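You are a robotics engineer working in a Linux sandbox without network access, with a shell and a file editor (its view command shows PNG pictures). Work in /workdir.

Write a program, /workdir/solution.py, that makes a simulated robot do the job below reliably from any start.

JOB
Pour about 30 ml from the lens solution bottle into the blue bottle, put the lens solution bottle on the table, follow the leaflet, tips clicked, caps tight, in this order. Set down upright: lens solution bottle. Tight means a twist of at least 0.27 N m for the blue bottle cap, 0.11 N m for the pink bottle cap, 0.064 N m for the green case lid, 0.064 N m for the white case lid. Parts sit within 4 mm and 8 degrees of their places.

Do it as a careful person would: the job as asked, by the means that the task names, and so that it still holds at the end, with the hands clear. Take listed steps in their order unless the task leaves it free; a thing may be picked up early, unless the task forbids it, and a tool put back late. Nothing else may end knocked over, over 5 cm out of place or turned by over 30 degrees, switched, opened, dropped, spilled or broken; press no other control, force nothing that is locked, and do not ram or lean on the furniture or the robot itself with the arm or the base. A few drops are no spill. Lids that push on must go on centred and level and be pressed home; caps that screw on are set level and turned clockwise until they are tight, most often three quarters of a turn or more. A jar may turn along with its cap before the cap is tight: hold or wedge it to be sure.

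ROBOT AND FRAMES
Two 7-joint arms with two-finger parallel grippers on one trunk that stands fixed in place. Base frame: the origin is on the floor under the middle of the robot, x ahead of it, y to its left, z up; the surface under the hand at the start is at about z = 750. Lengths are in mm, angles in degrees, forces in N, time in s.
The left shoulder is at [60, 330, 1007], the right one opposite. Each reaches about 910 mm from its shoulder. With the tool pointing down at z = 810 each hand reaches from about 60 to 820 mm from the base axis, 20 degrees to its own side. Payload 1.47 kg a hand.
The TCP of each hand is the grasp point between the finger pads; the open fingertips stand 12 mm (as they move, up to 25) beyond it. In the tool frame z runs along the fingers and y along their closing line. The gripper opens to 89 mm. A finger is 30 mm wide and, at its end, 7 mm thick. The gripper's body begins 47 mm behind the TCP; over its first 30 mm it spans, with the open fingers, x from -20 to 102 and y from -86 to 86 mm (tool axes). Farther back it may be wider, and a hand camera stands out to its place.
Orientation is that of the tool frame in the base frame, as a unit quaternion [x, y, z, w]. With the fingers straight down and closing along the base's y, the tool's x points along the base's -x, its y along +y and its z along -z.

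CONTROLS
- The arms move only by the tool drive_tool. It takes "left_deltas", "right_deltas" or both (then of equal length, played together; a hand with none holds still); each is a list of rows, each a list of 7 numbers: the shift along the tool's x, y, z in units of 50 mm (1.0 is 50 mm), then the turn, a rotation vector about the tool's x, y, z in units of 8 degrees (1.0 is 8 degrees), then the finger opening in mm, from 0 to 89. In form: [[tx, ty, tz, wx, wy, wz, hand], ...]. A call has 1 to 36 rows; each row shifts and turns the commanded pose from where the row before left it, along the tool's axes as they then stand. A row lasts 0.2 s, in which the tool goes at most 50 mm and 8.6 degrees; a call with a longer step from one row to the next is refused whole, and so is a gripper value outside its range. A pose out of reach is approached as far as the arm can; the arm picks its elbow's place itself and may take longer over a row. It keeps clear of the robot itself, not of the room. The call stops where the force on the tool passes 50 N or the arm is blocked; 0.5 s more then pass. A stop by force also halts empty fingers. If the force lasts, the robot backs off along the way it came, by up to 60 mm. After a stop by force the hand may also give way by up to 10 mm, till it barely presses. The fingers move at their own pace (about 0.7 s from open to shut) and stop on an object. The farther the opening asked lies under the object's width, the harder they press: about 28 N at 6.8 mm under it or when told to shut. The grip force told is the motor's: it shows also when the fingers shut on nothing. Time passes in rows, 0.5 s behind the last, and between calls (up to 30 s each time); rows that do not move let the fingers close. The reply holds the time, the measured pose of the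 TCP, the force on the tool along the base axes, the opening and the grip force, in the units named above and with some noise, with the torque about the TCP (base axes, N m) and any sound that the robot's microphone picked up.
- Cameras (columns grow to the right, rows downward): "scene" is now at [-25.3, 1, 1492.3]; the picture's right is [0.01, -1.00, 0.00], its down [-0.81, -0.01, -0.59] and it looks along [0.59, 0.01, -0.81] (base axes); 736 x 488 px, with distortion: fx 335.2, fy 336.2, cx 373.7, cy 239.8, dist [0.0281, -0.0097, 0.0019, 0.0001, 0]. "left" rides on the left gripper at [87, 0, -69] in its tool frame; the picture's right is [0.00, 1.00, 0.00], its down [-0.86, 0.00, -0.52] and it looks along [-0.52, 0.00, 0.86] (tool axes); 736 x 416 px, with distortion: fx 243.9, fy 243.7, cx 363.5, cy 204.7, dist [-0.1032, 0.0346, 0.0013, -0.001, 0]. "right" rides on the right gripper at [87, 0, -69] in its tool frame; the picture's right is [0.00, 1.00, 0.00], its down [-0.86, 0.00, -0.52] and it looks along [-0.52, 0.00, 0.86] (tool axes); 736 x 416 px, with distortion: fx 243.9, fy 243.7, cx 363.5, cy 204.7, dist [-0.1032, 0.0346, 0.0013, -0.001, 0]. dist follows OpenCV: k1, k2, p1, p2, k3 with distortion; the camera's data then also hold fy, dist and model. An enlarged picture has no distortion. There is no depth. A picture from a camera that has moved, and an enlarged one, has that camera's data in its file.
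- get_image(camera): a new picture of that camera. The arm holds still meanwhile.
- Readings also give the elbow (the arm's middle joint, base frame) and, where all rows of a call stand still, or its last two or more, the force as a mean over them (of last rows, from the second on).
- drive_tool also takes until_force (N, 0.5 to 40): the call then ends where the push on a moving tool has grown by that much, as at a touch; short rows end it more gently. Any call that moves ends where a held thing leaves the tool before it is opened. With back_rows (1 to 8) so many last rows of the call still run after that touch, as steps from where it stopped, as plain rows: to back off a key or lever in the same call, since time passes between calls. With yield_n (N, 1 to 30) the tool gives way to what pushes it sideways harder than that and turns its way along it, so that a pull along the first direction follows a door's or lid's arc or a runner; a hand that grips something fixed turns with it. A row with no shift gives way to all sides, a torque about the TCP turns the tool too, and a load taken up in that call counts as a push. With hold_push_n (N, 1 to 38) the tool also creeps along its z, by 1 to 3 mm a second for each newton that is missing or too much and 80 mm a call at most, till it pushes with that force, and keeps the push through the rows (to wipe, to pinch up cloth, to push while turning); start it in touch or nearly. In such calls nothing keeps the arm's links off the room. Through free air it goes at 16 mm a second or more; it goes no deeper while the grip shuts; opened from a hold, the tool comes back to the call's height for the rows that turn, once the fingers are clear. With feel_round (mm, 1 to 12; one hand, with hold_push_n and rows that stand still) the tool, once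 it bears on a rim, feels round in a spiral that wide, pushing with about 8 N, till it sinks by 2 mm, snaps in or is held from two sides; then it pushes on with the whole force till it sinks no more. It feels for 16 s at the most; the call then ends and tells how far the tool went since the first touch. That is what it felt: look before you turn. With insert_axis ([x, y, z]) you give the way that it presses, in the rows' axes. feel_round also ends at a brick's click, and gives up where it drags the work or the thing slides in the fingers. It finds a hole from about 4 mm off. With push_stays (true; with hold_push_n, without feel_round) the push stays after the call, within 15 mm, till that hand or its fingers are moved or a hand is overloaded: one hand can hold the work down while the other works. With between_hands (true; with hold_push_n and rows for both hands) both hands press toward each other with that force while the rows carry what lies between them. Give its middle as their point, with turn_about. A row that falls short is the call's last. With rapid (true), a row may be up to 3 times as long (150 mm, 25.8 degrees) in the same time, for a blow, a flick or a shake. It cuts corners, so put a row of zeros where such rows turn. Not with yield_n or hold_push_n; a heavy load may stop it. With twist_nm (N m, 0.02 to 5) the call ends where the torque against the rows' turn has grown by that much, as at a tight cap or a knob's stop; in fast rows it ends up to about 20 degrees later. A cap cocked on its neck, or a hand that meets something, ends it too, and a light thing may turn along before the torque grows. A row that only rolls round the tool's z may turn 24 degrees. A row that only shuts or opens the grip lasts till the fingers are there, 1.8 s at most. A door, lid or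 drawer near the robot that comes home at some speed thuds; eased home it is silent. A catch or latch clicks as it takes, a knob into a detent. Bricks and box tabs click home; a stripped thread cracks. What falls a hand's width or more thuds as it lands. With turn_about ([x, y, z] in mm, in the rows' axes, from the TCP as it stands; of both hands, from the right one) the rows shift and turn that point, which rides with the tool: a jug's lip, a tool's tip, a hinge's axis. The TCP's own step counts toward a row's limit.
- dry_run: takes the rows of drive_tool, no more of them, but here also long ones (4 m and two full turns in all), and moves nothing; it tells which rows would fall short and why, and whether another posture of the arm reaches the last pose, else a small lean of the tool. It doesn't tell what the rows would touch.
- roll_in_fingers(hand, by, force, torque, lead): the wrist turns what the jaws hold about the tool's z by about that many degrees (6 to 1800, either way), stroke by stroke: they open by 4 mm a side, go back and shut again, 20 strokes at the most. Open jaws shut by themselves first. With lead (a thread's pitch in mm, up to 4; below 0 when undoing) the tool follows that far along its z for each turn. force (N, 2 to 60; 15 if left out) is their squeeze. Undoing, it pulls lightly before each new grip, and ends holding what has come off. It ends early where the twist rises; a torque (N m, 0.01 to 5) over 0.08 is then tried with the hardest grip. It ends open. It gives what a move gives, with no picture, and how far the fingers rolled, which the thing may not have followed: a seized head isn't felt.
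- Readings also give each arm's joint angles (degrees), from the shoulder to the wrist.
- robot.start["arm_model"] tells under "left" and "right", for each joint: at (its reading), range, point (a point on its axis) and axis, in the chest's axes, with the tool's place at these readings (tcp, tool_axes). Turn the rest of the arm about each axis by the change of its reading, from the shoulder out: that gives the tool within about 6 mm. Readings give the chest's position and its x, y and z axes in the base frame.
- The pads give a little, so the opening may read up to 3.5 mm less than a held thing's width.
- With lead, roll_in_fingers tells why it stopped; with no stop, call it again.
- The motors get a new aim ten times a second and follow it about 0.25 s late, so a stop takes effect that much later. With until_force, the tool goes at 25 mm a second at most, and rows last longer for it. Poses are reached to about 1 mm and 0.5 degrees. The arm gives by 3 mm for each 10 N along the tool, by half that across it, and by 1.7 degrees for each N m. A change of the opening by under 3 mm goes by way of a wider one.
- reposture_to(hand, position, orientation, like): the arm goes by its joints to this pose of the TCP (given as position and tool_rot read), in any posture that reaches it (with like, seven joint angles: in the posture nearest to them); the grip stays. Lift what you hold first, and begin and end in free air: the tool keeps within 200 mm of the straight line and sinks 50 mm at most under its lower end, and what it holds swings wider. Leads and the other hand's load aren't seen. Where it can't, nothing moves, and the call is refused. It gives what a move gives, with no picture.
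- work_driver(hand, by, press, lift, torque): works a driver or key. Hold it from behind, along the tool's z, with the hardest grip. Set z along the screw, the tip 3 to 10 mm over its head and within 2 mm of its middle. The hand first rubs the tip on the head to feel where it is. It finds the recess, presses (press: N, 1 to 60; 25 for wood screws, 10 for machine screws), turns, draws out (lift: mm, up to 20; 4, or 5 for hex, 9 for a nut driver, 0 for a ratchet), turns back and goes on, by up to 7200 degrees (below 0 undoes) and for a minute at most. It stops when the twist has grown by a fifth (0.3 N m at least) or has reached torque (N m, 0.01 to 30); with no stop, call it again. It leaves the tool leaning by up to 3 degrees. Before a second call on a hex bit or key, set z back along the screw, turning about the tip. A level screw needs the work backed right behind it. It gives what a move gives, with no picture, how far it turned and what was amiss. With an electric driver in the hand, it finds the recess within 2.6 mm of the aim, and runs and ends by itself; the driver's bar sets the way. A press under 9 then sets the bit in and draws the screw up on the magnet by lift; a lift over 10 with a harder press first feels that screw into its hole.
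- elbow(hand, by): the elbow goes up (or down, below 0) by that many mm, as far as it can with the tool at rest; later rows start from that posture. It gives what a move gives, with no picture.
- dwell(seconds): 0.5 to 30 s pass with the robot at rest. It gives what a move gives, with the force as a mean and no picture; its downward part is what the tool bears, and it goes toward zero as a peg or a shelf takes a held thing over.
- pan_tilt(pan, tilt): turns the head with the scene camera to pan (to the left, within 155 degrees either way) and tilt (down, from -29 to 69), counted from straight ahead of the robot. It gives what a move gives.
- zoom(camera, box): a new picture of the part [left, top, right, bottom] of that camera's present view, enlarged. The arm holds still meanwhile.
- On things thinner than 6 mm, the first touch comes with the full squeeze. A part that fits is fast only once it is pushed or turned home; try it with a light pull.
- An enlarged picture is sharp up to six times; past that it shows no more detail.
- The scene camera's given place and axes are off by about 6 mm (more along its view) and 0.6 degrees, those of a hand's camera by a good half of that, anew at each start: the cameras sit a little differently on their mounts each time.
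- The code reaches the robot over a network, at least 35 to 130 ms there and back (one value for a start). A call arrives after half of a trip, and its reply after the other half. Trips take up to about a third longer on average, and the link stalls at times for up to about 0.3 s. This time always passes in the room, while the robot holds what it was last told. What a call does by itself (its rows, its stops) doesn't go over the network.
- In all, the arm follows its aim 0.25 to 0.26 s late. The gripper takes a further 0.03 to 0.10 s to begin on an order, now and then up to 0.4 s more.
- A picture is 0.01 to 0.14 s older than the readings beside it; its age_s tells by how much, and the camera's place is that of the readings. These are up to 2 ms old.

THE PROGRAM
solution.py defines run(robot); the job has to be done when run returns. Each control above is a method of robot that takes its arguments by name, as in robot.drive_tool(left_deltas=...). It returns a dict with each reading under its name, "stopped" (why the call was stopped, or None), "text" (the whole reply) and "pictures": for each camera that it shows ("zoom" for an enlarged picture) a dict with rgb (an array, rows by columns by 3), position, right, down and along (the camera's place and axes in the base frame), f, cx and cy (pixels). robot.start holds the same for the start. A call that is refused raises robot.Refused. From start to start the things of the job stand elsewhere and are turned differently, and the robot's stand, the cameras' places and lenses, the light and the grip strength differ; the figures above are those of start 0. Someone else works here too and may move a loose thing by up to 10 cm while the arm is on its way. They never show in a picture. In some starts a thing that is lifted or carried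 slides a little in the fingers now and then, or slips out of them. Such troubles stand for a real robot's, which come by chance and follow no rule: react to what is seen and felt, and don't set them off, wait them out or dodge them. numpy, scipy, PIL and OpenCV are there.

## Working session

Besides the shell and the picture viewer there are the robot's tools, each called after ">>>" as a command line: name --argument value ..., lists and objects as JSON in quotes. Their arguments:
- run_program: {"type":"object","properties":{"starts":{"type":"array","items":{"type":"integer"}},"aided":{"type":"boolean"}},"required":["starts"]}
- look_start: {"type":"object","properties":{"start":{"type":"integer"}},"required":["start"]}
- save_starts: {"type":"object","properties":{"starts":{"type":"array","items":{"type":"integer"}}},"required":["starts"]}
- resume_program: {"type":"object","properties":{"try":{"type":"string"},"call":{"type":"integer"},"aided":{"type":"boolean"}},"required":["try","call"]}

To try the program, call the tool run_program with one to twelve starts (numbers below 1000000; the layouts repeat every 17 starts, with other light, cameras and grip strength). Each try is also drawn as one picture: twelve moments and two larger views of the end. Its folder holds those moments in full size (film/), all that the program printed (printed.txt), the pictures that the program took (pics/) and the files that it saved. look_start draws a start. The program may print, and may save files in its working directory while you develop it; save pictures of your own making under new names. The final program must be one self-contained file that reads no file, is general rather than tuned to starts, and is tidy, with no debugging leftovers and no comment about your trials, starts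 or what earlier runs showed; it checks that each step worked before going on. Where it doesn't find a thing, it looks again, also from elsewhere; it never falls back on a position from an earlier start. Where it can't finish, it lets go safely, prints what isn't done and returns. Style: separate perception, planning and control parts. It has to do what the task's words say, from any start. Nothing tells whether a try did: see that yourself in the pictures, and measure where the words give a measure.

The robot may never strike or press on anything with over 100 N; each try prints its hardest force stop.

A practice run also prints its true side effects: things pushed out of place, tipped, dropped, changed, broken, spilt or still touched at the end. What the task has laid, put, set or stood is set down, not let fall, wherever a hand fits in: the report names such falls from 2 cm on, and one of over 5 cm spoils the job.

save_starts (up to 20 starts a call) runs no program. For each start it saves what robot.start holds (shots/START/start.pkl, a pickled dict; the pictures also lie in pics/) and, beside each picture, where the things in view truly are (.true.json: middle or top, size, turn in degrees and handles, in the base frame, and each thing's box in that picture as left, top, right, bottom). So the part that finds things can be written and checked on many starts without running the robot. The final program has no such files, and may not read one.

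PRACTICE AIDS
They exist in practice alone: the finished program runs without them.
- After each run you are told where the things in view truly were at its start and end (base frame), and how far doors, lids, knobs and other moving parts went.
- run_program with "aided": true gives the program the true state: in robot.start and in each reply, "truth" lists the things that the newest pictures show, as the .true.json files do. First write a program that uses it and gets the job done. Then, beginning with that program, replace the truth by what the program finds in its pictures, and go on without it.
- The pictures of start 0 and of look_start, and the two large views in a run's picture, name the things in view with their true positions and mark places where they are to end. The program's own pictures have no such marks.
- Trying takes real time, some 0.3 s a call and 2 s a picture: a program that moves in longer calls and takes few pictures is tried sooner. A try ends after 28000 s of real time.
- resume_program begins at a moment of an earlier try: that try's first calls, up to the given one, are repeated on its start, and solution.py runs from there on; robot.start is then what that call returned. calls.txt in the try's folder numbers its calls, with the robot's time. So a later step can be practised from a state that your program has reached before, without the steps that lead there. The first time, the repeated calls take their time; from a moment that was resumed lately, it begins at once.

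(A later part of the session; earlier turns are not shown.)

```bash
cd /workdir; cat src/d_arm.py; cat dev/rep.sh; cat dev/vw.py; cat dev/dbg.py
```

```text
# =============================================================================
# Control: one arm
# =============================================================================

class Setback(Exception):
    """A step did not work out; the caller may look again and repeat it."""


class Arm:
    """Drives one arm along poses and keeps track of what it has been told."""

    MAX_ROWS = 36

    def __init__(self, robot, name):
        self.robot, self.name = robot, name
        self.read(robot.start)
        self.opening = min(OPEN, self.width)
        roll = SIDE[name] * robot.start[name + "_joint angles"][6]
        self.aim = self.measured(azimuth(self.p - SHOULDER[name]) + roll)
        self.told_p, self.told_R, self.doubt = self.p, self.R, 0.5

    def read(self, reply):
        prefix = self.name + "_"
        self.reply = reply
        self.p = np.array(reply[prefix + "position"], float)
        self.R = Rotation.from_quat(reply[prefix + "tool_rot"]).as_matrix()
        self.width, self.joints = reply[prefix + "width"], vec(*reply[prefix + "joint angles"])
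        self.force = np.array(reply.get(prefix + "mean force", reply[prefix + "wrist_force"]), float)
        self.moment = np.array(reply[prefix + "moment"], float)

    def measured(self, heading_near):
        heading = wrap(azimuth(self.R[:, 1]) + 90.0, heading_near)
        tilt = math.degrees(math.atan2(self.R[:, 2] @ bearing(heading), -self.R[2, 2]))
        return Pose(self.p, heading, tilt)

    def rows(self, path, speed, turn, opening, ease=True):
        """The rows that lead along a path of poses, gently at each leg's ends."""
        rows, last, p, R = [], self.aim, self.told_p, self.told_R
        last = replace(last, p=p)
        for goal in path:
            spin = abs(goal.heading - last.heading) + abs(goal.tilt - last.tilt)
            spin += np.linalg.norm(turn_between(R, last.R))
            count = math.ceil(max(np.linalg.norm(goal.p - last.p) / speed, spin / turn, goal is path[-1]))
            shares = np.ones(count)
            if ease and count > 1:
                shares = np.concatenate([[0.35], np.ones(count - 1), [0.5, 0.15]])
            for share in np.cumsum(shares) / shares.sum():
                pose = last.toward(goal, share)
                rows.append([*(R.T @ (pose.p - p) / 50), *(turn_between(R, pose.R) / 8), opening])
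                p, R = pose.p, pose.R
            last = goal
        return [[float(value) for value in row] for row in rows]

    def shortfall(self, path):
        """Why the arm could not follow this path, or None if it can."""
        rows = self.rows(path, 150.0, 30.0, self.opening, ease=False)
        if len(rows) > self.MAX_ROWS:
            rows = self.rows(path, 400.0, 80.0, self.opening, ease=False)
        text = self.robot.dry_run(**{self.name + "_deltas": rows})["text"]
        return None if "every row is in reach" in text else text

    def drive(self, rows, **options):
        """Plays rows; tells whether all of them ran."""
        for first in range(0, len(rows), self.MAX_ROWS):
            self.read(self.robot.drive_tool(**{self.name + "_deltas": rows[first:first + self.MAX_ROWS]}, **options))
            if self.reply["stopped"] or "out of reach" in self.reply["text"]:
                self.forget_aim()
                return False
        return True

    def complaint(self):
        short = [line for line in self.reply["text"].splitlines() if "out of reach" in line]
        return self.reply["stopped"] or " ".join(short)

    def forget_aim(self):
        self.aim = self.measured(self.aim.heading)
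        self.told_p, self.told_R, self.doubt = self.p, self.R, 4.0

    def follow(self, path, speed=40.0, turn=7.5, opening=None, ease=True, **options):
        """Moves along a path; tells whether it got to the end."""
        if opening is not None:
            self.opening = opening
        rows = self.rows(path, speed, turn, self.opening, ease)
        self.aim = path[-1]
        self.told_p, self.told_R = self.aim.p, self.aim.R
        if not self.drive(rows, **options):
            return False
        if np.linalg.norm(self.force) < 5.0:
            self.learn_aim(0.3 + (50 * np.linalg.norm(rows[-1][:3]) / 6) ** 2)
        return True

    def learn_aim(self, noise):
        """In free air the tool scatters about the commanded pose, which shows where that is."""
        gain = self.doubt / (self.doubt + noise)
        self.told_p = self.told_p + gain * (self.p - self.told_p)
        self.told_R = self.told_R @ rot_about(gain * turn_between(self.told_R, self.R))
        self.doubt = (1 - gain) * self.doubt + 0.02

    def move(self, *path, **options):
        if not self.follow(list(path), **options):
            raise Setback(f"the {self.name} arm was held up: {self.complaint()}")

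    def settle(self, pose, within=0.4, tries=6):
        """Repeats small corrections, as the joints stick and slip, till the tool is at the pose."""
        for attempt in range(tries):
            error = pose.p - self.p
            if np.linalg.norm(error[:2]) < within and abs(error[2]) < 1.0:
                return
            self.move(pose.shifted(np.clip(0.6 * error, -0.6, 0.6) * (attempt > 0)), speed=3.0)

    def touch(self, goal, force, speed=1.0):
        """Moves slowly toward a pose; tells whether something was met on the way."""
        start = self.aim
        if self.follow([goal], speed=speed, ease=False, until_force=force):
            return False
        if not self.reply["stopped"]:
            raise Setback(f"the {self.name} arm cannot reach")
        line = unit(goal.p - start.p)
        self.aim = replace(goal, p=start.p + line * (line @ (self.p - start.p)))
        self.told_p, self.told_R, self.doubt = self.aim.p, self.aim.R, 0.3
        return True

    def hold_still(self, count=3, **options):
        return self.drive([[0.0] * 6 + [float(self.opening)]] * count, **options)

    def grip(self, opening):
        self.opening = opening
        self.hold_still(2)
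        return self.width


class Hand(Arm):
    """An arm with its camera and with the part that it holds (load, in the tool frame)."""

    def __init__(self, robot, name):
        super().__init__(robot, name)
        self.chain, self.camera = Chain(robot.start, name), Camera()
        self.first_view, self.first_p, self.first_R = View(robot.start["pictures"][name], self.camera), self.p, self.R
        self.load, self.load_width, self.load_look = None, 0.0, None
        self.at_rest = True

    @property
    def stance(self):
        return Stance(self.chain, self.aim, self.joints, min(self.width, OPEN), self.load, self.shortfall)

    @property
    def held(self):
        return self.load.carried(self.p, self.R)

    def drive(self, rows, **options):
        done, self.at_rest = super().drive(rows, **options), False
        if self.load and (self.width < self.load_width - 5 or "left the tool" in self.reply["text"]):
            name, self.load = self.load.name, None
            raise Setback(f"the {name} slipped out of the fingers")
        return done

    def rest(self):
        if not self.at_rest:
            self.read(self.robot.dwell(seconds=0.5))
            self.at_rest = True

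    def view_of(self, picture):
        """The camera is placed by the tool's readings, so that what it sees suits the arm."""
        turn = self.R @ self.first_R.T
        place = dict(zip(("right", "down", "along"), self.first_view.given_axes @ turn.T),
                     position=self.p + turn @ (self.first_view.given_eye - self.first_p))
        centres, radii = hand_spheres(round(min(self.width, OPEN)))
        return View({**picture, **place}, self.camera, (self.p + centres @ self.R.T, radii))

    def glance(self):
        self.rest()
        return self.view_of(self.robot.get_image(camera=self.name)["pictures"][self.name])

    def look(self, point, radius):
        """An enlarged picture of what lies round a point."""
        self.rest()
        as_at_first = self.first_p + self.first_R @ self.R.T @ (point - self.p)
        centre, half = self.first_view.project(as_at_first), radius / self.first_view.pixel_size(as_at_first)
        box = np.clip([centre - half * vec(1.3, 1), centre + half * vec(1.3, 1)], 0, self.first_view.rgb.shape[1::-1])
        if np.min(box[1] - box[0]) < 12:
            raise Setback(f"the {self.name} camera cannot see the place")
        return self.view_of(self.robot.zoom(camera=self.name, box=box.ravel().tolist())["pictures"]["zoom"])

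    def travel(self, path, **options):
        """A longer move, checked with the robot beforehand and slower with a bottle in the hand."""
        reason = self.shortfall(path)
        if reason:
            raise Setback(reason)
        if self.load and self.load.shape in (BOTTLE, LENS_BOTTLE):
            options.update(speed=24.0, turn=6.0)
        self.move(*path, **options)

    def untwist(self):
        """Takes the arm from free air to its parking pose in its usual posture, if the robot finds a way."""
        if np.abs(self.joints - PARKED_JOINTS).max() < 10:
            return
        pose = PARKED[self.name]
        try:
            self.read(self.robot.reposture_to(hand=self.name, position=pose.p.tolist(), like=PARKED_JOINTS.tolist(),
                                              orientation=Rotation.from_matrix(pose.R).as_quat().tolist()))
        except self.robot.Refused:
            return
        self.aim, self.at_rest = pose, False
        self.told_p, self.told_R, self.doubt = pose.p, pose.R, 2.0
        if self.reply["stopped"]:
            self.forget_aim()
            raise Setback(f"the {self.name} arm was held up: {self.complaint()}")
#!/bin/bash
# one-screen report of a batch: dev/rep.sh 034
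cd /workdir; for d in $(ls -d runs/$1_* | sort -t t -k3 -n); do echo "== ${d#runs/} $(tail -1 $d/log.txt | cut -c1-60) $(grep -h FILLED $d/log.txt | awk '{printf "%s ",$4}') w$(grep -h '  weight' $d/log.txt | awk 'NR==1{a=$4}{b=$4}END{printf "%.0f",(a-b)/.00981}')"; grep -h "PRINT Could\|MOVED\| ! \|refit" $d/log.txt | grep -v "heard: snap$" | sed 's/PRINT Could not//;s/drive_tool//;s/  */ /g;s/; the commanded pose.*//' | cut -c1-${2:-125} | head -${3:-8}; done
# usage: vw.py cols  run:n[:thing] ...   overlays of believed things
exec(open('/workdir/dev/env.py').read())
DELTA={}
def fixpose(p,run):
    if run[:3]>'031': return
    d=pickle.load(open('/workdir/shots/%s/start.pkl'%run.split('start')[1],'rb'));h=p['hand'];q=d['pictures'][h];R0=Rotation.from_quat(d[h+'_tool_rot']).as_matrix()
    A=lambda q:np.array([q[k] for k in('right','down','along')])
    m=R0.T@(np.array(q['position'])-d[h+'_position'])
    G=[pickle.load(open(f,'rb')) for f in sorted(glob.glob(f'/workdir/runs/{run}/v*.pk'))[:16]] if (run,h) not in DELTA else []
    G=[g for g in G if g['hand']==h]
    if G: DELTA[run,h]=np.linalg.lstsq(np.vstack([np.hstack([g['R'],np.eye(3)]) for g in G]),np.concatenate([g['position']-g['tcp'] for g in G]),rcond=None)[0]
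    p['position']=p['tcp']+p['R']@DELTA[run,h][:3]
def lv(run,n):
    p=loadpk(glob.glob(f'/workdir/runs/{run}/v{int(n):03d}.pk')[0]);fixpose(p,run);v=mkview(p,Camera(*p['camera']))
    mk=lambda t:replace(Thing.named(*t[:3]),match=t[3])
    v.things={t[0]:mk(t) for t in p['things']};v.load=p['load'] and mk(p['load']);v.T={t['name']:t for t in p['truth']}
    v.hide_spheres(*p['other'][4])
    if v.load: v.things[v.load.name]=v.load.carried(p['tcp'],p['R'])
    return v
if __name__=='__main__':
    ims=[]
    for a in sys.argv[2:]:
        run,n,*nm=a.split(':');v=lv(run.replace('_','_start'),n)
        ts=[v.things[x.replace('_',' ')] for x in nm if x!='fit']
        if 'fit' in nm: ts=[locate(t,unobstructed(v,t,[o for o in v.things.values() if o is not t]),5) for t in ts]
        im=draw(v,ts) if nm else v.rgb;ims.append(cv2.resize(im,None,fx=480/im.shape[1],fy=480/im.shape[1],interpolation=cv2.INTER_AREA))
    tile(ims,int(sys.argv[1]))


import pickle,time
np.set_printoptions(precision=2,suppress=True,linewidth=200)
TN={'caddy':'travel caddy','case':'twin case','lens bottle':'lens solution bottle','blue bottle':'blue bottle','pink bottle':'pink bottle','blue cap':'blue bottle cap','pink cap':'pink bottle cap','blue tip':'blue dropper tip','pink tip':'pink dropper tip','green lid':'green case lid','white lid':'white case lid'}
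SKIP=('time','left_','right_','chest','head')
def notes(rep): return [l[:150] for l in rep['text'].split('\n') if not l.startswith(SKIP) and 'joints allow' not in l and not l.startswith(('pictures','truth'))]
class D: t=0;n=0;truth={};last=None;calls=0;file=None;keep=True
def log(*a):
    D.file=D.file or open('log.txt','w');print('%4.0f c%d'%(D.t,D.calls),*a,file=D.file,flush=True)
class Spy:
    def __init__(s,robot): s.r=robot;s.start=robot.start;s.Refused=robot.Refused
    def __getattr__(s,k):
        def call(**kw):
            rep=getattr(s.r,k)(**kw);D.calls+=1;D.t=rep.get('time',D.t)
            if rep.get('truth'): D.truth={t['name']:t for t in rep['truth']};watch(k,rep)
            if k not in('zoom','get_image','dry_run'):
                n=[x for x in notes(rep) if 'changed by as much' not in x and 'twist' not in x and 'torque' not in x]
                if n and k!='dwell': log('   !',k,*n)
            return rep
        return call
def watch(k,rep):
    J=getattr(D,'job',None)
    if not J or k not in('zoom','get_image'): return
    held=[h.load.name for h in J.hands.values() if h.load]
    for n,t in D.truth.items():
        if 'centre' not in t or 'tilt' not in t: continue
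        c=np.array(t['centre']);o=D.old.get(n);D.old[n]=(c,t['tilt'])
        if n in [TN[x] for x in held]: D.old[n]=None
        elif o and (np.linalg.norm(c-o[0])>2.5 or abs(t['tilt']-o[1])>5) and not(n[-3:] in('cap','lid') and np.linalg.norm(c-o[0])<5): log('   MOVED',n,o[0],'->',c,'tilt',t['tilt'])
D.old={}
def tr(name):
    t=D.truth.get(TN.get(name));return t and (np.array(t['centre']),t['yaw'],t['tilt'])
def cmp(thing):
    t=tr(thing.name)
    return 'm%.2f'%thing.match+(' at %s err %s lean %.0f/%d'%(thing.middle,thing.middle-t[0],thing.lean,t[2])+('' if thing.shape.round else ' yaw %.1f'%wrap(thing.yaw-t[1])) if t else ' at %s'%thing.middle)
def plain(t): return t and (t.name,t.p,t.R,t.match)
def wrap_fn(cls,name,after=None,before=None):
    f=getattr(cls,name) if cls else globals()[name]
    def g(*a,**k):
        if before: before(*a,**k)
        try: r=f(*a,**k)
        except Setback as e:
            if not getattr(e,'told',0): log('   SETBACK in',name,e);e.told=1
            raise
        if after: after(r,*a,**k)
        return r
    setattr(cls,name,g) if cls else globals().__setitem__(name,g)
def keep(view,hand,picture):
    D.n+=1;J=D.job
    pickle.dump({**picture,'rgb':None,'png':cv2.imencode('.png',picture['rgb'][:,:,::-1])[1],'tcp':hand.p,'R':hand.R,'width':hand.width,'hand':hand.name,'truth':list(D.truth.values()),'t':D.t,
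      'camera':(hand.camera.board_colour,hand.camera.shift,hand.camera.twist),'things':[plain(t) for t in J.world.others()] if J.world else [],'load':plain(hand.load),
      'other':(lambda o:(o.p,o.R,o.width,plain(o.load),o.stance.spheres()))(J.other(hand))},open('v%03d.pk'%D.n,'wb'))
def keep2(view,hand,picture): keep(view,hand,{**picture,'position':view.given_eye,**dict(zip(('right','down','along'),view.given_axes))})
wrap_fn(Hand,'view_of',keep2)
wrap_fn(Handling,'__init__',lambda r,s,robot:setattr(D,'job',s))
wrap_fn(Arm,'shortfall',lambda r,h,p:r and log('  veto',r[:120]))
wrap_fn(None,'locate',lambda r,t,v,reach:log(' v%d'%D.n,'see',t.name,cmp(r),'moved %.1f'%flat_distance(r.p,t.p)))
def loadlog(r,s,h):
    t=tr(h.load.name);log(' v%d'%D.n,'load',h.load.name,r,D.fit,'true',t and h.R.T@(t[0]-h.held.middle),t and 'lean %.0f/%d'%(h.held.lean,t[2]),'w',h.width)
wrap_fn(Handling,'check_load',loadlog)
wrap_fn(None,'slid_down',lambda r,h,v:setattr(D,'fit','m%.2f/%.2f s%.1f'%(r.match,h.match,h.p[2]-r.p[2])))
wrap_fn(None,'track_glass',lambda r,h,v,R:setattr(D,'fit','m%.2f %s'%(r.match,R.T@(r.top-h.top))))
wrap_fn(None,'locate_loose',lambda r,t,*a:abs(r.lean-t.lean)>5 and log('  refit',cmp(r)))
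wrap_fn(Handling,'survey',lambda r,s,a:log('survey',*['%s %s/%.2f'%(n,'%.0f'%flat_distance(t.middle,tr(n)[0]) if tr(n) else '?',t.match) for n,t in s.world.things.items()],len(s.world.clutter)))
wrap_fn(Handling,'calibrate_camera',lambda r,s,h:log('cal',h.name,h.camera.shift,h.camera.twist,cmp(s.world.things['caddy'])))
wrap_fn(Handling,'take',None,lambda s,c,n:log('take',n,c and '%s h%.0f t%.0f cost %.1f'%(c.end.chain.name,c.end.pose.heading,c.end.pose.tilt,c.cost)))
wrap_fn(Handling,'close_on',lambda r,s,h,t:h.load is None and t.name not in s.world.seated and log('  grip',h.width,h.reply[h.name+'_grip_force'],h.force))
wrap_fn(Handling,'put_down',None,lambda s,h,t:log('put_down',h.load.name))
wrap_fn(Arm,'touch',lambda r,h,g,*a,**k:log('  touch',r,'short',h.p-g.p,'F',h.force))
wrap_fn(Assembly,'insert',lambda r,s,h,t:log('  inserted',h.held.p-t.p))
wrap_fn(Assembly,'screw',None,lambda s,n,c:log('screw',n,c and '%s h%.0f..%.0f'%(c.end.chain.name,c.poses[1].heading,c.end.pose.heading)))
wrap_fn(Assembly,'stroke',lambda r,s,h,n,e,tw:(tw[-1]>.04 or np.linalg.norm(h.force)>10) and log('  stroke %.3f'%tw[-1],np.array(tw[-8:]),'left %.0f'%(h.aim.heading-e.heading),'F',h.force,'w',h.width))
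wrap_fn(None,'volume_risen_to',lambda r,*a:log(' v%d lean'%D.n,[ '%.2f'%h.held.lean for h in D.job.hands.values() if h.load],'%.1f'%r))
wrap_fn(Pouring,'weigh',lambda r,*a:log('  weight %.3f'%r))
wrap_fn(Pouring,'dose',lambda r,s,*a:log('FILLED %.1f'%s.filled))
wrap_fn(Job,'achieve',None,lambda s,w,a:log('STEP',w))
_print=print
def print(*a,**k):
    if 'file' in k: return _print(*a,**k)
    log('PRINT',*a)
    if not a[0].startswith('Could'): _print(a[0][:60],'t=%d c=%d'%(D.t,D.calls))
def run(robot): Job(Spy(robot)).carry_out()
for _n in('travel','move','look'): wrap_fn(Hand,_n)
for _n in('start_course','check_way','locate','thing'): wrap_fn(Handling,_n)
```

```bash
cd /workdir; grep -h "see caddy" runs/035_start*/log.txt | awk '$1>1000' | cut -c1-150 | head -70; python3 dev/vw.py 3 035_3:168:caddy 035_3:177:caddy 035_16:119:caddy 035_3:168 035_3:177 035_16:128
```

```text
1161 c850  v117 see caddy m0.97 at [425.22 -84.81 772.  ] err [0.22 0.19 0.  ] lean 0/0 yaw -0.6 moved 0.7
1370 c1015  v128 see caddy m0.69 at [425.69 -86.2  772.  ] err [-0.31 -1.2   0.  ] lean 0/0 yaw 0.1 moved 1.5
1564 c1168  v139 see caddy m0.76 at [425.56 -87.51 772.  ] err [-0.44 -0.51  0.  ] lean 0/0 yaw -0.2 moved 1.3
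1100 c737  v105 see caddy m1.00 at [ 359.29 -129.67  771.71] err [ 0.29 -0.67 -0.29] lean 0/0 yaw 0.0 moved 0.8
1302 c921  v131 see caddy m0.99 at [ 358.74 -129.9   771.71] err [-0.26  0.1  -0.29] lean 0/0 yaw -0.1 moved 0.6
1550 c1111  v148 see caddy m0.69 at [ 358.75 -128.77  771.71] err [ 0.75 -0.77 -0.29] lean 0/0 yaw 0.0 moved 1.1
1716 c1222  v157 see caddy m0.71 at [ 355.22 -130.87  771.71] err [ 0.22  0.13 -0.29] lean 0/0 yaw -0.6 moved 4.1
1144 c840  v106 see caddy m0.94 at [ 352.98 -125.88  772.02] err [-0.02  0.12  0.02] lean 0/0 yaw 0.5 moved 0.8
1343 c993  v118 see caddy m0.96 at [ 352.83 -127.28  772.02] err [ 0.83 -0.28  0.02] lean 0/0 yaw 0.9 moved 1.4
1545 c1152  v127 see caddy m0.87 at [ 353.05 -127.56  772.02] err [0.05 0.44 0.02] lean 0/0 yaw -0.5 moved 0.4
1186 c832  v111 see caddy m0.70 at [380.73 -67.69 772.  ] err [0.73 0.31 0.  ] lean 0/0 yaw -0.7 moved 1.4
1398 c992  v122 see caddy m0.77 at [381.4  -69.35 772.  ] err [ 0.4  -0.35  0.  ] lean 0/0 yaw -0.3 moved 1.8
1675 c1230  v141 see caddy m0.88 at [381.79 -69.68 772.  ] err [-0.21  0.32  0.  ] lean 0/0 yaw 0.1 moved 0.5
1099 c850  v108 see caddy m0.91 at [285.06 -45.2  771.96] err [ 0.06 -0.2  -0.04] lean 0/0 yaw -0.9 moved 1.9
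1322 c1026  v119 see caddy m0.53 at [279.64 -44.32 771.96] err [-4.36  0.68 -0.04] lean 0/0 yaw 0.3 moved 5.5
1431 c1100  v128 see caddy m0.48 at [279.8  -45.83 771.96] err [-3.2   1.17 -0.04] lean 0/0 yaw 1.5 moved 5.3
1017 c722  v106 see caddy m0.86 at [528.75 -56.81 771.34] err [ 0.75  0.19 -0.66] lean 0/0 yaw 0.4 moved 1.1
1312 c978  v123 see caddy m0.56 at [527.84 -56.95 771.34] err [-1.16  0.05 -0.66] lean 0/0 yaw -0.1 moved 0.9
1567 c1178  v143 see caddy m0.85 at [529.4  -56.92 771.34] err [ 0.4   0.08 -0.66] lean 0/0 yaw 0.0 moved 1.6
1356 c1009  v131 see caddy m1.00 at [ 381.46 -190.19  771.54] err [ 0.46 -0.19 -0.46] lean 0/0 yaw 0.2 moved 0.4
1555 c1154  v142 see caddy m0.72 at [ 383.7  -191.69  771.54] err [-0.3   0.31 -0.46] lean 0/0 yaw 0.6 moved 2.7
1764 c1320  v152 see caddy m1.00 at [ 384.42 -190.84  771.54] err [ 0.42  0.16 -0.46] lean 0/0 yaw -0.0 moved 1.1
1230 c803  v126 see caddy m1.00 at [542.67 -29.53 772.  ] err [-0.33 -0.53  0.  ] lean 0/0 yaw -0.9 moved 1.1
1434 c960  v138 see caddy m0.82 at [541.92 -30.95 772.  ] err [-0.08 -0.95  0.  ] lean 0/0 yaw -0.2 moved 1.6
1616 c1097  v147 see caddy m0.77 at [542.31 -31.01 772.  ] err [ 0.31 -1.01  0.  ] lean 0/0 yaw 0.5 moved 0.4
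1134 c721  v114 see caddy m0.98 at [459.31 -80.32 772.  ] err [ 0.31 -0.32  0.  ] lean 0/0 yaw -0.4 moved 0.8
1402 c914  v126 see caddy m0.94 at [460.89 -79.58 772.  ] err [-0.11  0.42  0.  ] lean 0/0 yaw 0.0 moved 1.7
1585 c1047  v135 see caddy m0.99 at [460.99 -79.58 772.  ] err [-0.01  0.42  0.  ] lean 0/0 yaw -0.7 moved 0.1
1179 c851  v131 see caddy m0.93 at [ 548.45 -150.51  771.72] err [ 0.45  0.49 -0.28] lean 0/0 yaw 0.0 moved 0.3
1363 c1023  v157 see caddy m0.89 at [ 548.65 -150.35  771.72] err [-0.35  0.65 -0.28] lean 0/0 yaw 0.1 moved 0.2
1588 c1209  v168 see caddy m0.42 at [ 551.53 -150.9   771.72] err [-1.47 -0.9  -0.28] lean 0/0 yaw 1.3 moved 2.9
1693 c1282  v177 see caddy m0.40 at [ 552.23 -149.09  771.72] err [-1.77  0.91 -0.28] lean 0/0 yaw -0.1 moved 3.8
1800 c1356  v186 see caddy m0.43 at [ 553.44 -146.92  771.72] err [-2.56  1.08 -0.28] lean 0/0 yaw -1.1 moved 5.9
1907 c1428  v195 see caddy m0.34 at [ 557.01 -146.96  771.72] err [-0.99 -0.96 -0.28] lean 0/0 yaw 3.8 moved 9.0
2013 c1502  v204 see caddy m0.16 at [ 559.83 -149.99  771.72] err [ 0.83 -4.99 -0.28] lean 0/0 yaw 9.6 moved 11.2
2120 c1571  v213 see caddy m0.13 at [ 543.   -144.58  771.72] err [-21.    -2.58  -0.28] lean 0/0 yaw 40.1 moved 8.1
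1190 c826  v112 see caddy m0.95 at [ 367.34 -165.16  772.  ] err [ 0.34 -0.16  0.  ] lean 0/0 yaw 0.0 moved 2.4
1435 c1011  v123 see caddy m1.00 at [ 368.21 -165.14  772.  ] err [0.21 0.86 0.  ] lean 0/0 yaw 0.1 moved 0.9
1627 c1156  v132 see caddy m1.00 at [ 369.22 -165.75  772.  ] err [1.22 0.25 0.  ] lean 0/0 yaw -0.2 moved 1.2
```

View /workdir/pics/t.png

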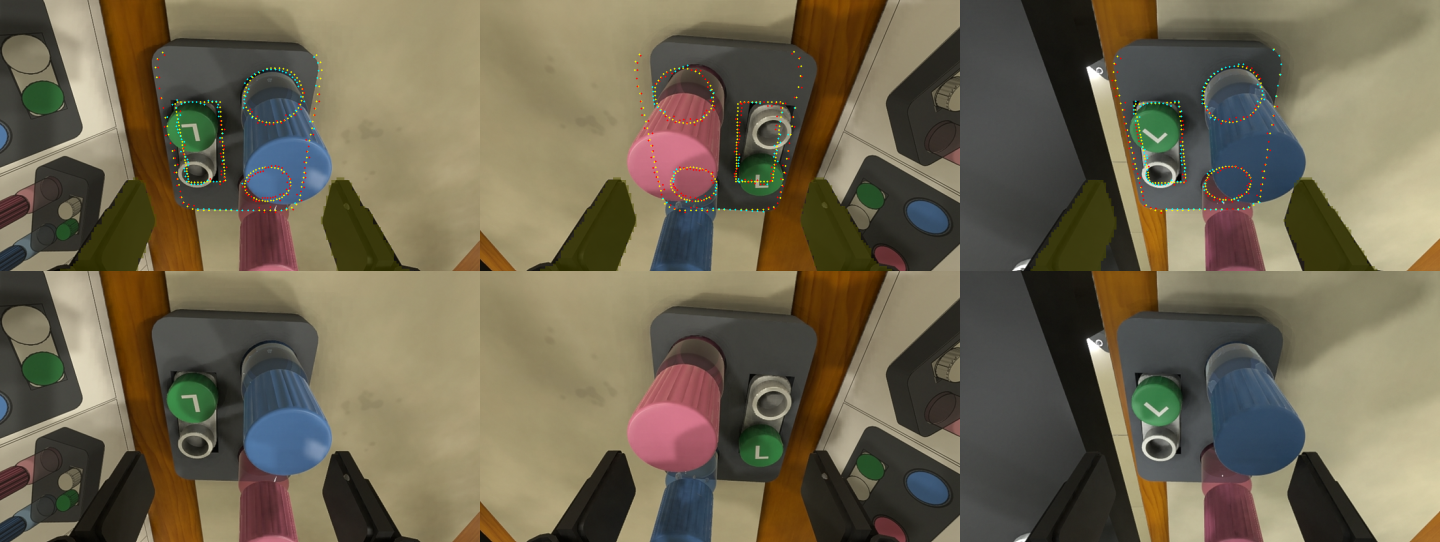

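```bash
cd /workdir; cat dev/env.py dev/sub.py; cat dev/t20.py; cat dev/build.sh; ls runs | tail -30; nproc
```

```text
import sys,glob,time,pickle;sys.path.insert(0,'/workdir/dev')
for _f in sorted(glob.glob('/workdir/src/*.py')): exec(compile(open(_f).read(),_f,'exec'))
from pk import loadpk,tile
np.set_printoptions(precision=2,suppress=True,linewidth=200)
TN={'caddy':'travel caddy','case':'twin case','lens bottle':'lens solution bottle','blue bottle':'blue bottle','pink bottle':'pink bottle','blue cap':'blue bottle cap','pink cap':'pink bottle cap','blue tip':'blue dropper tip','pink tip':'pink dropper tip','green lid':'green case lid','white lid':'white case lid'}
def mkview(f,cam):
    p=loadpk(f) if isinstance(f,str) else f
    sp=None
    if p.get('tcp') is not None and 'width' in p:
        c,r=hand_spheres(p['width']);sp=(p['tcp']+c@p['R'].T,r)
    v=View(p,cam,sp);v.pk=p;return v
def true_thing(name,T):
    t=T[TN[name]];return Thing.named(name,[*t['centre'][:2],t['foot_top_z'][0]],rot_z(t['yaw']+(90 if name in('caddy',) else 0)*0))
def draw(view,things,s=1,meas=True,reach=1.5):
    im=cv2.resize(view.rgb,None,fx=s,fy=s,interpolation=cv2.INTER_CUBIC)
    h=cv2.resize(view.hidden,None,fx=s,fy=s,interpolation=cv2.INTER_NEAREST)>0
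    im[h]=im[h]//2+np.array([40,40,0],np.uint8)
    for t in things:
        for P,N,_ in edges_of(t,view):
            for u in (view.project(P)+.5)*s-.5: cv2.circle(im,(int(round(u[0])),int(round(u[1]))),1,(255,255,0),-1)
        if meas:
            P,N,m,w=measure_edges(t,view,reach)
            if len(P):
                for u,ww in zip((view.project(P+N*m[:,None])+.5)*s-.5,w): cv2.circle(im,(int(round(u[0])),int(round(u[1]))),1,(0,255,255) if ww>.6 else (255,0,0),-1)
    return im
def crop(view,thing,im,s=1,half=None):
    u=view.project(thing.middle)*s;h=int((half or max(thing.shape.radius,thing.shape.height/2)*1.35+4)/view.pixel_size(thing.middle)*s)
    return cv2.resize(cv2.getRectSubPix(im,(2*h,2*h),(float(u[0]),float(u[1]))),(400,400),interpolation=cv2.INTER_CUBIC)
def sub(f,a,b,n=1):
    f='/workdir/src/'+f+'.py' if '/' not in f else f
    s=open(f).read();assert s.count(a)==n,(f,a,s.count(a));open(f,'w').write(s.replace(a,b))
exec(open('/workdir/dev/vw.py').read().split("if __name__")[0])
import re
def first_survey(run):
    n=[int(re.search(r'v(\d+)',f)[1]) for f in sorted(glob.glob(f'/workdir/runs/{run}/v00[1-6].pk'))]
    V=[lv(run,k) for k in n];V=[v for v in V if 'dist' in v.pk and np.any(v.pk['dist'])]
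    for h in SIDE:
        own=[v for v in V if v.pk['hand']==h];c=board_colour(own)
        for v in own: v.camera.board_colour=c
    T={}
    for v in V: T.update(v.T)
    return V,T
if __name__=='__main__':
  for d in sorted(glob.glob('/workdir/runs/034*')):
    run=d.split('/')[-1];V,T=first_survey(run);W=find_workplace(V);o=[]
    allowed=W.on_table&(W.off_leaflet(MAP+W.table_height*UP)>10)
    for P in [(0,0,3),(-4,0,6)]:
        PAINTS['white']=vec(*P)
        for v in V: v.channels={}
        for n in('white lid','case'):
            c=sorted(candidates(n,V,W,allowed),key=lambda e:-e[0]);o.append(n[:4]+' '+' '.join('%.2f@%.0f'%(s,flat_distance(t.middle,T[TN[n]]['centre'])) for s,t in c[:2]).ljust(18))
    print(run[4:].ljust(8),*o,flush=True)
#!/bin/bash
# final: dev/build.sh ; with logging: dev/build.sh dbg
cd /workdir; if [ "$1" = dbg ]; then cat src/*.py dev/dbg.py > solution.py; else cat src/*.py > solution.py; fi; python3 -m pyflakes solution.py 2>/dev/null | head; python3 -c "import ast;ast.parse(open('solution.py').read())"
030_start2
030_start3
030_start6
031_start0
033_start0
033_start5
034_start0
034_start1
034_start10
034_start11
034_start2
034_start3
034_start4
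034_start5
034_start6
034_start7
034_start8
034_start9
035_start10
035_start12
035_start13
035_start14
035_start15
035_start16
035_start17
035_start18
035_start21
035_start22
035_start3
035_start7
2
```

```bash
cd /workdir; cat src/c_reach.py
```

```text
# =============================================================================
# Planning: where an arm can go
# =============================================================================

TRAVEL_HEIGHT = 970.0
ARM_LENGTH, WRIST_OFFSET, WRIST_LENGTH = 632.0, 76.0, 247.0


class Chain:
    """An arm's kinematics. Like the robot's controller, it follows the tool by the least joint motion."""

    def __init__(self, start, name):
        model, origin, axes = start["arm_model"][name], start["chest position"], np.array(start["chest axes"])
        self.name = name
        self.readings = vec(*model["at"])
        self.points = origin + np.array([*model["point"], model["tcp"]]) @ axes
        self.axes = unit(np.array(model["axis"]) @ axes)
        self.tool = (np.array(model["tool_axes"]) @ axes).T
        self.low, self.high = np.array(model["range"]).T + [[8], [-8]]
        self.low[3] = 36.0  # The elbow is straight at 23 degrees.

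    def forward(self, joints):
        """Points on the joints' axes with the TCP last, the axes, and the tool's orientation."""
        turns = rot_about(self.axes * (joints - self.readings)[:, None])
        frames = np.array(list(itertools.accumulate(turns, np.matmul)))
        links = np.einsum("nij,nj->ni", frames, np.diff(self.points, axis=0))
        points = np.cumsum(np.vstack([self.points[0], links]), axis=0)
        return points, np.einsum("nij,nj->ni", frames, self.axes), frames[-1] @ self.tool

    def track(self, joints, pose):
        """The joints that take the tool on to a nearby pose; None if it is out of reach."""
        goal = pose.R
        for _ in range(6):
            points, axes, R = self.forward(joints)
            error = np.concatenate([(pose.p - points[-1]) / 300, np.radians(R @ turn_between(R, goal))])
            if np.linalg.norm(error) < 0.004:
                return joints
            jacobian = np.vstack([np.cross(axes, points[-1] - points[:-1]).T / 300, axes.T])
            change = np.degrees(jacobian.T @ np.linalg.solve(jacobian @ jacobian.T + 1e-4 * np.eye(6), error))
            joints = joints + change * min(1.0, 30.0 / np.abs(change).max())
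        return None

    def slack(self, joints):
        return np.minimum(joints - self.low, self.high - joints)

    def spheres(self, joints):
        """Centres and radii of spheres that fill the wrist, the forearm and the upper arm."""
        points, axes, _ = self.forward(joints)
        shoulder, elbow, wrist = points[0], points[3], points[4]
        bend = wrist + 0.55 * axes[4] * (axes[4] @ (elbow - wrist))
        centres = np.vstack([wrist + np.outer((-42, 0, 42), axes[5]), np.linspace(wrist, bend, 5)[1:],
                             np.linspace(bend, elbow, 4)[1:], np.linspace(elbow, shoulder, 4)[1:]])
        return centres, np.repeat([58.0, 56.0, 62.0, 70.0], [3, 4, 3, 3])


@dataclass(frozen=True, eq=False)
class Stance:
    """An arm at a pose, with its fingers' opening and what they hold (in the tool frame).

    shortfall: where the arm really stands so, a function that asks the robot what speaks against a path.
    """
    chain: Chain
    pose: Pose
    joints: np.ndarray
    width: float
    load: Thing = None
    shortfall: Callable = None

    def spheres(self):
        centres, radii = hand_spheres(round(self.width))
        if self.load:
            surface = self.load.at(self.load.shape.surface)
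            centres, radii = np.vstack([centres, surface]), np.concatenate([radii, np.full(len(surface), 0.5)])
        centres = self.pose.p + centres @ self.pose.R.T
        if self.joints is None:
            return centres, radii
        arm_centres, arm_radii = self.chain.spheres(self.joints)
        return np.vstack([centres, arm_centres]), np.concatenate([radii, arm_radii])

    def berth(self):
        """The spheres that the other arm has to stay out of; the robot wants much room round elbow and shoulder."""
        centres, radii = self.spheres()
        radii[-6:] += (8, 8, 8, 20, 20, 40)
        return centres, radii

    def facing(self, poses):
        """The same poses, their headings changed by whole turns to suit the last joint."""
        middle = np.mean([pose.heading for pose in poses])
        turns = wrap(middle, azimuth(poses[-1].p - SHOULDER[self.chain.name])) - middle
        return [pose.turned(turns) for pose in poses]

    def within_reach(self, pose):
        """A pose in the air, drawn toward the shoulder by as much as an upright hand falls short of it."""
        offset = pose.backed(WRIST_LENGTH).p - SHOULDER[self.chain.name]
        beyond = math.hypot(*offset[:2]) - WRIST_OFFSET - math.sqrt(max(ARM_LENGTH ** 2 - offset[2] ** 2, 0.0))
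        return pose.shifted(-beyond * bearing(azimuth(offset))) if beyond > 0 else pose

    def along(self, path, step, turn, strict=True):
        """The stances on the way along a path; the last is None if the arm cannot follow."""
        stance, least = self, np.minimum(self.chain.slack(self.joints) - 1.0, 0.0)
        for goal in path:
            start = stance.pose
            spin = abs(goal.heading - start.heading) + abs(goal.tilt - start.tilt)
            count = math.ceil(max(np.linalg.norm(goal.p - start.p) / step, spin / turn))
            for index in range(1, count + 1):
                pose = start.toward(goal, index / count)
                joints = self.chain.track(stance.joints, pose)
                if joints is None or (strict and np.any(self.chain.slack(joints) < least)):
                    yield None
                    return
                stance = replace(stance, pose=pose, joints=joints, shortfall=None)
                yield stance

    def roughly_at(self, path, stride):
        """The stance at a path's end, found in long strides; None if it is out of reach."""
        end = [self, *self.along(path, stride, stride / 4, strict=False)][-1]
        return end if end and self.chain.slack(end.joints).min() > -3 else None

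    def strain(self):
        """A cost that grows near the joints' limits."""
        return float(np.sum(np.maximum(1 - self.chain.slack(self.joints) / 25, 0) ** 2))


class Room:
    """What an arm has to keep clear of: the table, things on it, the leaflet and the other arm."""

    def __init__(self, world, other, ignored=()):
        self.world, self.other = world, other.berth()
        columns = [(*shoulder[:2], 62.0, 900.0) for shoulder in SHOULDER.values()]
        if world:
            columns += [column for thing in world.others(*ignored) for column in thing.columns] + world.clutter
        self.columns = np.array(columns)

    def gaps(self, stance):
        """The least distance to each column, the table, the leaflet and the other arm."""
        centres, radii = stance.spheres()
        gaps = np.full(len(self.columns) + 3, 60.0)
        low = centres[:, 2] - radii < self.columns[:, 3].max() + 20
        if low.any():
            flat = distance.cdist(centres[low, :2], self.columns[:, :2]) - self.columns[:, 2]
            above = centres[low, 2:] - self.columns[:, 3]
            outside = np.hypot(np.maximum(flat, 0), np.maximum(above, 0))
            gaps[:-3] = (outside + np.minimum(np.maximum(flat, above), 0) - radii[low, None]).min(axis=0)
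        if self.world:
            gaps[-3] = (centres[:, 2] - radii - self.world.support(centres, radii / 3)).min()
            gaps[-2] = (self.world.off_leaflet(centres) - radii).min() - 8
        gaps[-1] = (distance.cdist(centres, self.other[0]) - radii[:, None] - self.other[1]).min() - 4
        return gaps


def crowding(gaps):
    """A cost that grows as things come close."""
    return float(np.sum(np.sort(np.maximum(1 - gaps / 20, 0) ** 2)[-8:]))


@dataclass(frozen=True, eq=False)
class Course:
    """A way (path) to the first of some working poses, the opening there, and the stance at the end."""
    path: list
    poses: list
    width: float
    end: Stance
    cost: float


def walk(stance, path, room, margin):
    """The stance at a path's end; None if it is out of reach or passes closer to something than its ends."""
    stances = [stance, *stance.along(path, 20.0, 8.0)]
    if stances[-1] is None:
        return None
    needed = np.minimum(np.minimum(room.gaps(stance), np.maximum(room.gaps(stances[-1]), 1.0)) - 0.5, margin)
    return stances[-1] if all(np.all(room.gaps(between) >= needed) for between in stances) else None


def route(stance, goal, level, detour):
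    """Up, over and down. An empty hand travels hanging from its wrist; a detour leads round the shoulder."""
    up, over = (stance.within_reach(pose.at_height(level)) if pose.p[2] < level else pose for pose in (stance.pose, goal))
    first, last = up, over
    if not stance.load:
        first, last = (stance.within_reach(Pose(at_height(pose.backed(200).p, pose.p[2]), pose.heading)) for pose in (up, over))
    middle = first.toward(last, 0.5)
    middle = middle.shifted(detour * bearing(azimuth(middle.backed(200).p - SHOULDER[stance.chain.name])))
    return [up, first, *[middle][:detour], last, over, goal]


def courses(stance, options, room, lowest=TRAVEL_HEIGHT, **at_work):
    """The options (cost, working poses) that the arm can carry out, the most promising first.

    at_work: the opening or load that the hand has at the working poses, if they are not its present ones.
    """
    working, ranked = replace(stance, **at_work), []
    attempt = room.world.attempt if room.world else 0
    chance = np.random.default_rng(attempt)
    for cost, poses in options:
        if all(room.gaps(replace(working, pose=pose, joints=None)).min() > 0 for pose in poses[::-1]):
            poses = stance.facing(poses)
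            if len(poses) > 1 and np.linalg.norm(stance.within_reach(poses[0]).p - poses[0].p) < 20:
                poses[0] = stance.within_reach(poses[0])
            first = working.roughly_at(route(stance, poses[0], lowest, 60)[2:], 240.0 if len(options) > 8 else 40.0)
            keys = [first, *first.along(poses[1:], 200.0, 60.0)] if first else [None]
            gaps = keys[-1] and np.min([room.gaps(key) for key in keys], axis=0)
            if keys[-1] and gaps.min() > 0:
                cost += crowding(gaps) + first.strain() + keys[-1].strain() + chance.uniform(0, 0.3 * attempt)
                ranked.append((cost + abs(poses[0].heading - stance.pose.heading) / 1000, poses, first))
    for cost, poses, first in sorted(ranked, key=lambda entry: entry[0]):
        for detour, rise in itertools.product((0, 90, 180), (0, 45, 110, 180)) if walk(first, poses, room, 0.5) else ():
            path = route(stance, poses[0], lowest + rise, detour)
            there = walk(stance, path, room, 10.0)
            end = there and walk(replace(there, **at_work), poses, room, 0.5)
            if end and not (stance.shortfall and stance.shortfall(path + poses[1:])):
                yield Course(path, poses, end.width, end, cost)
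                break


def best_course(*arguments, **options):
    return next(courses(*arguments, **options), None)
```

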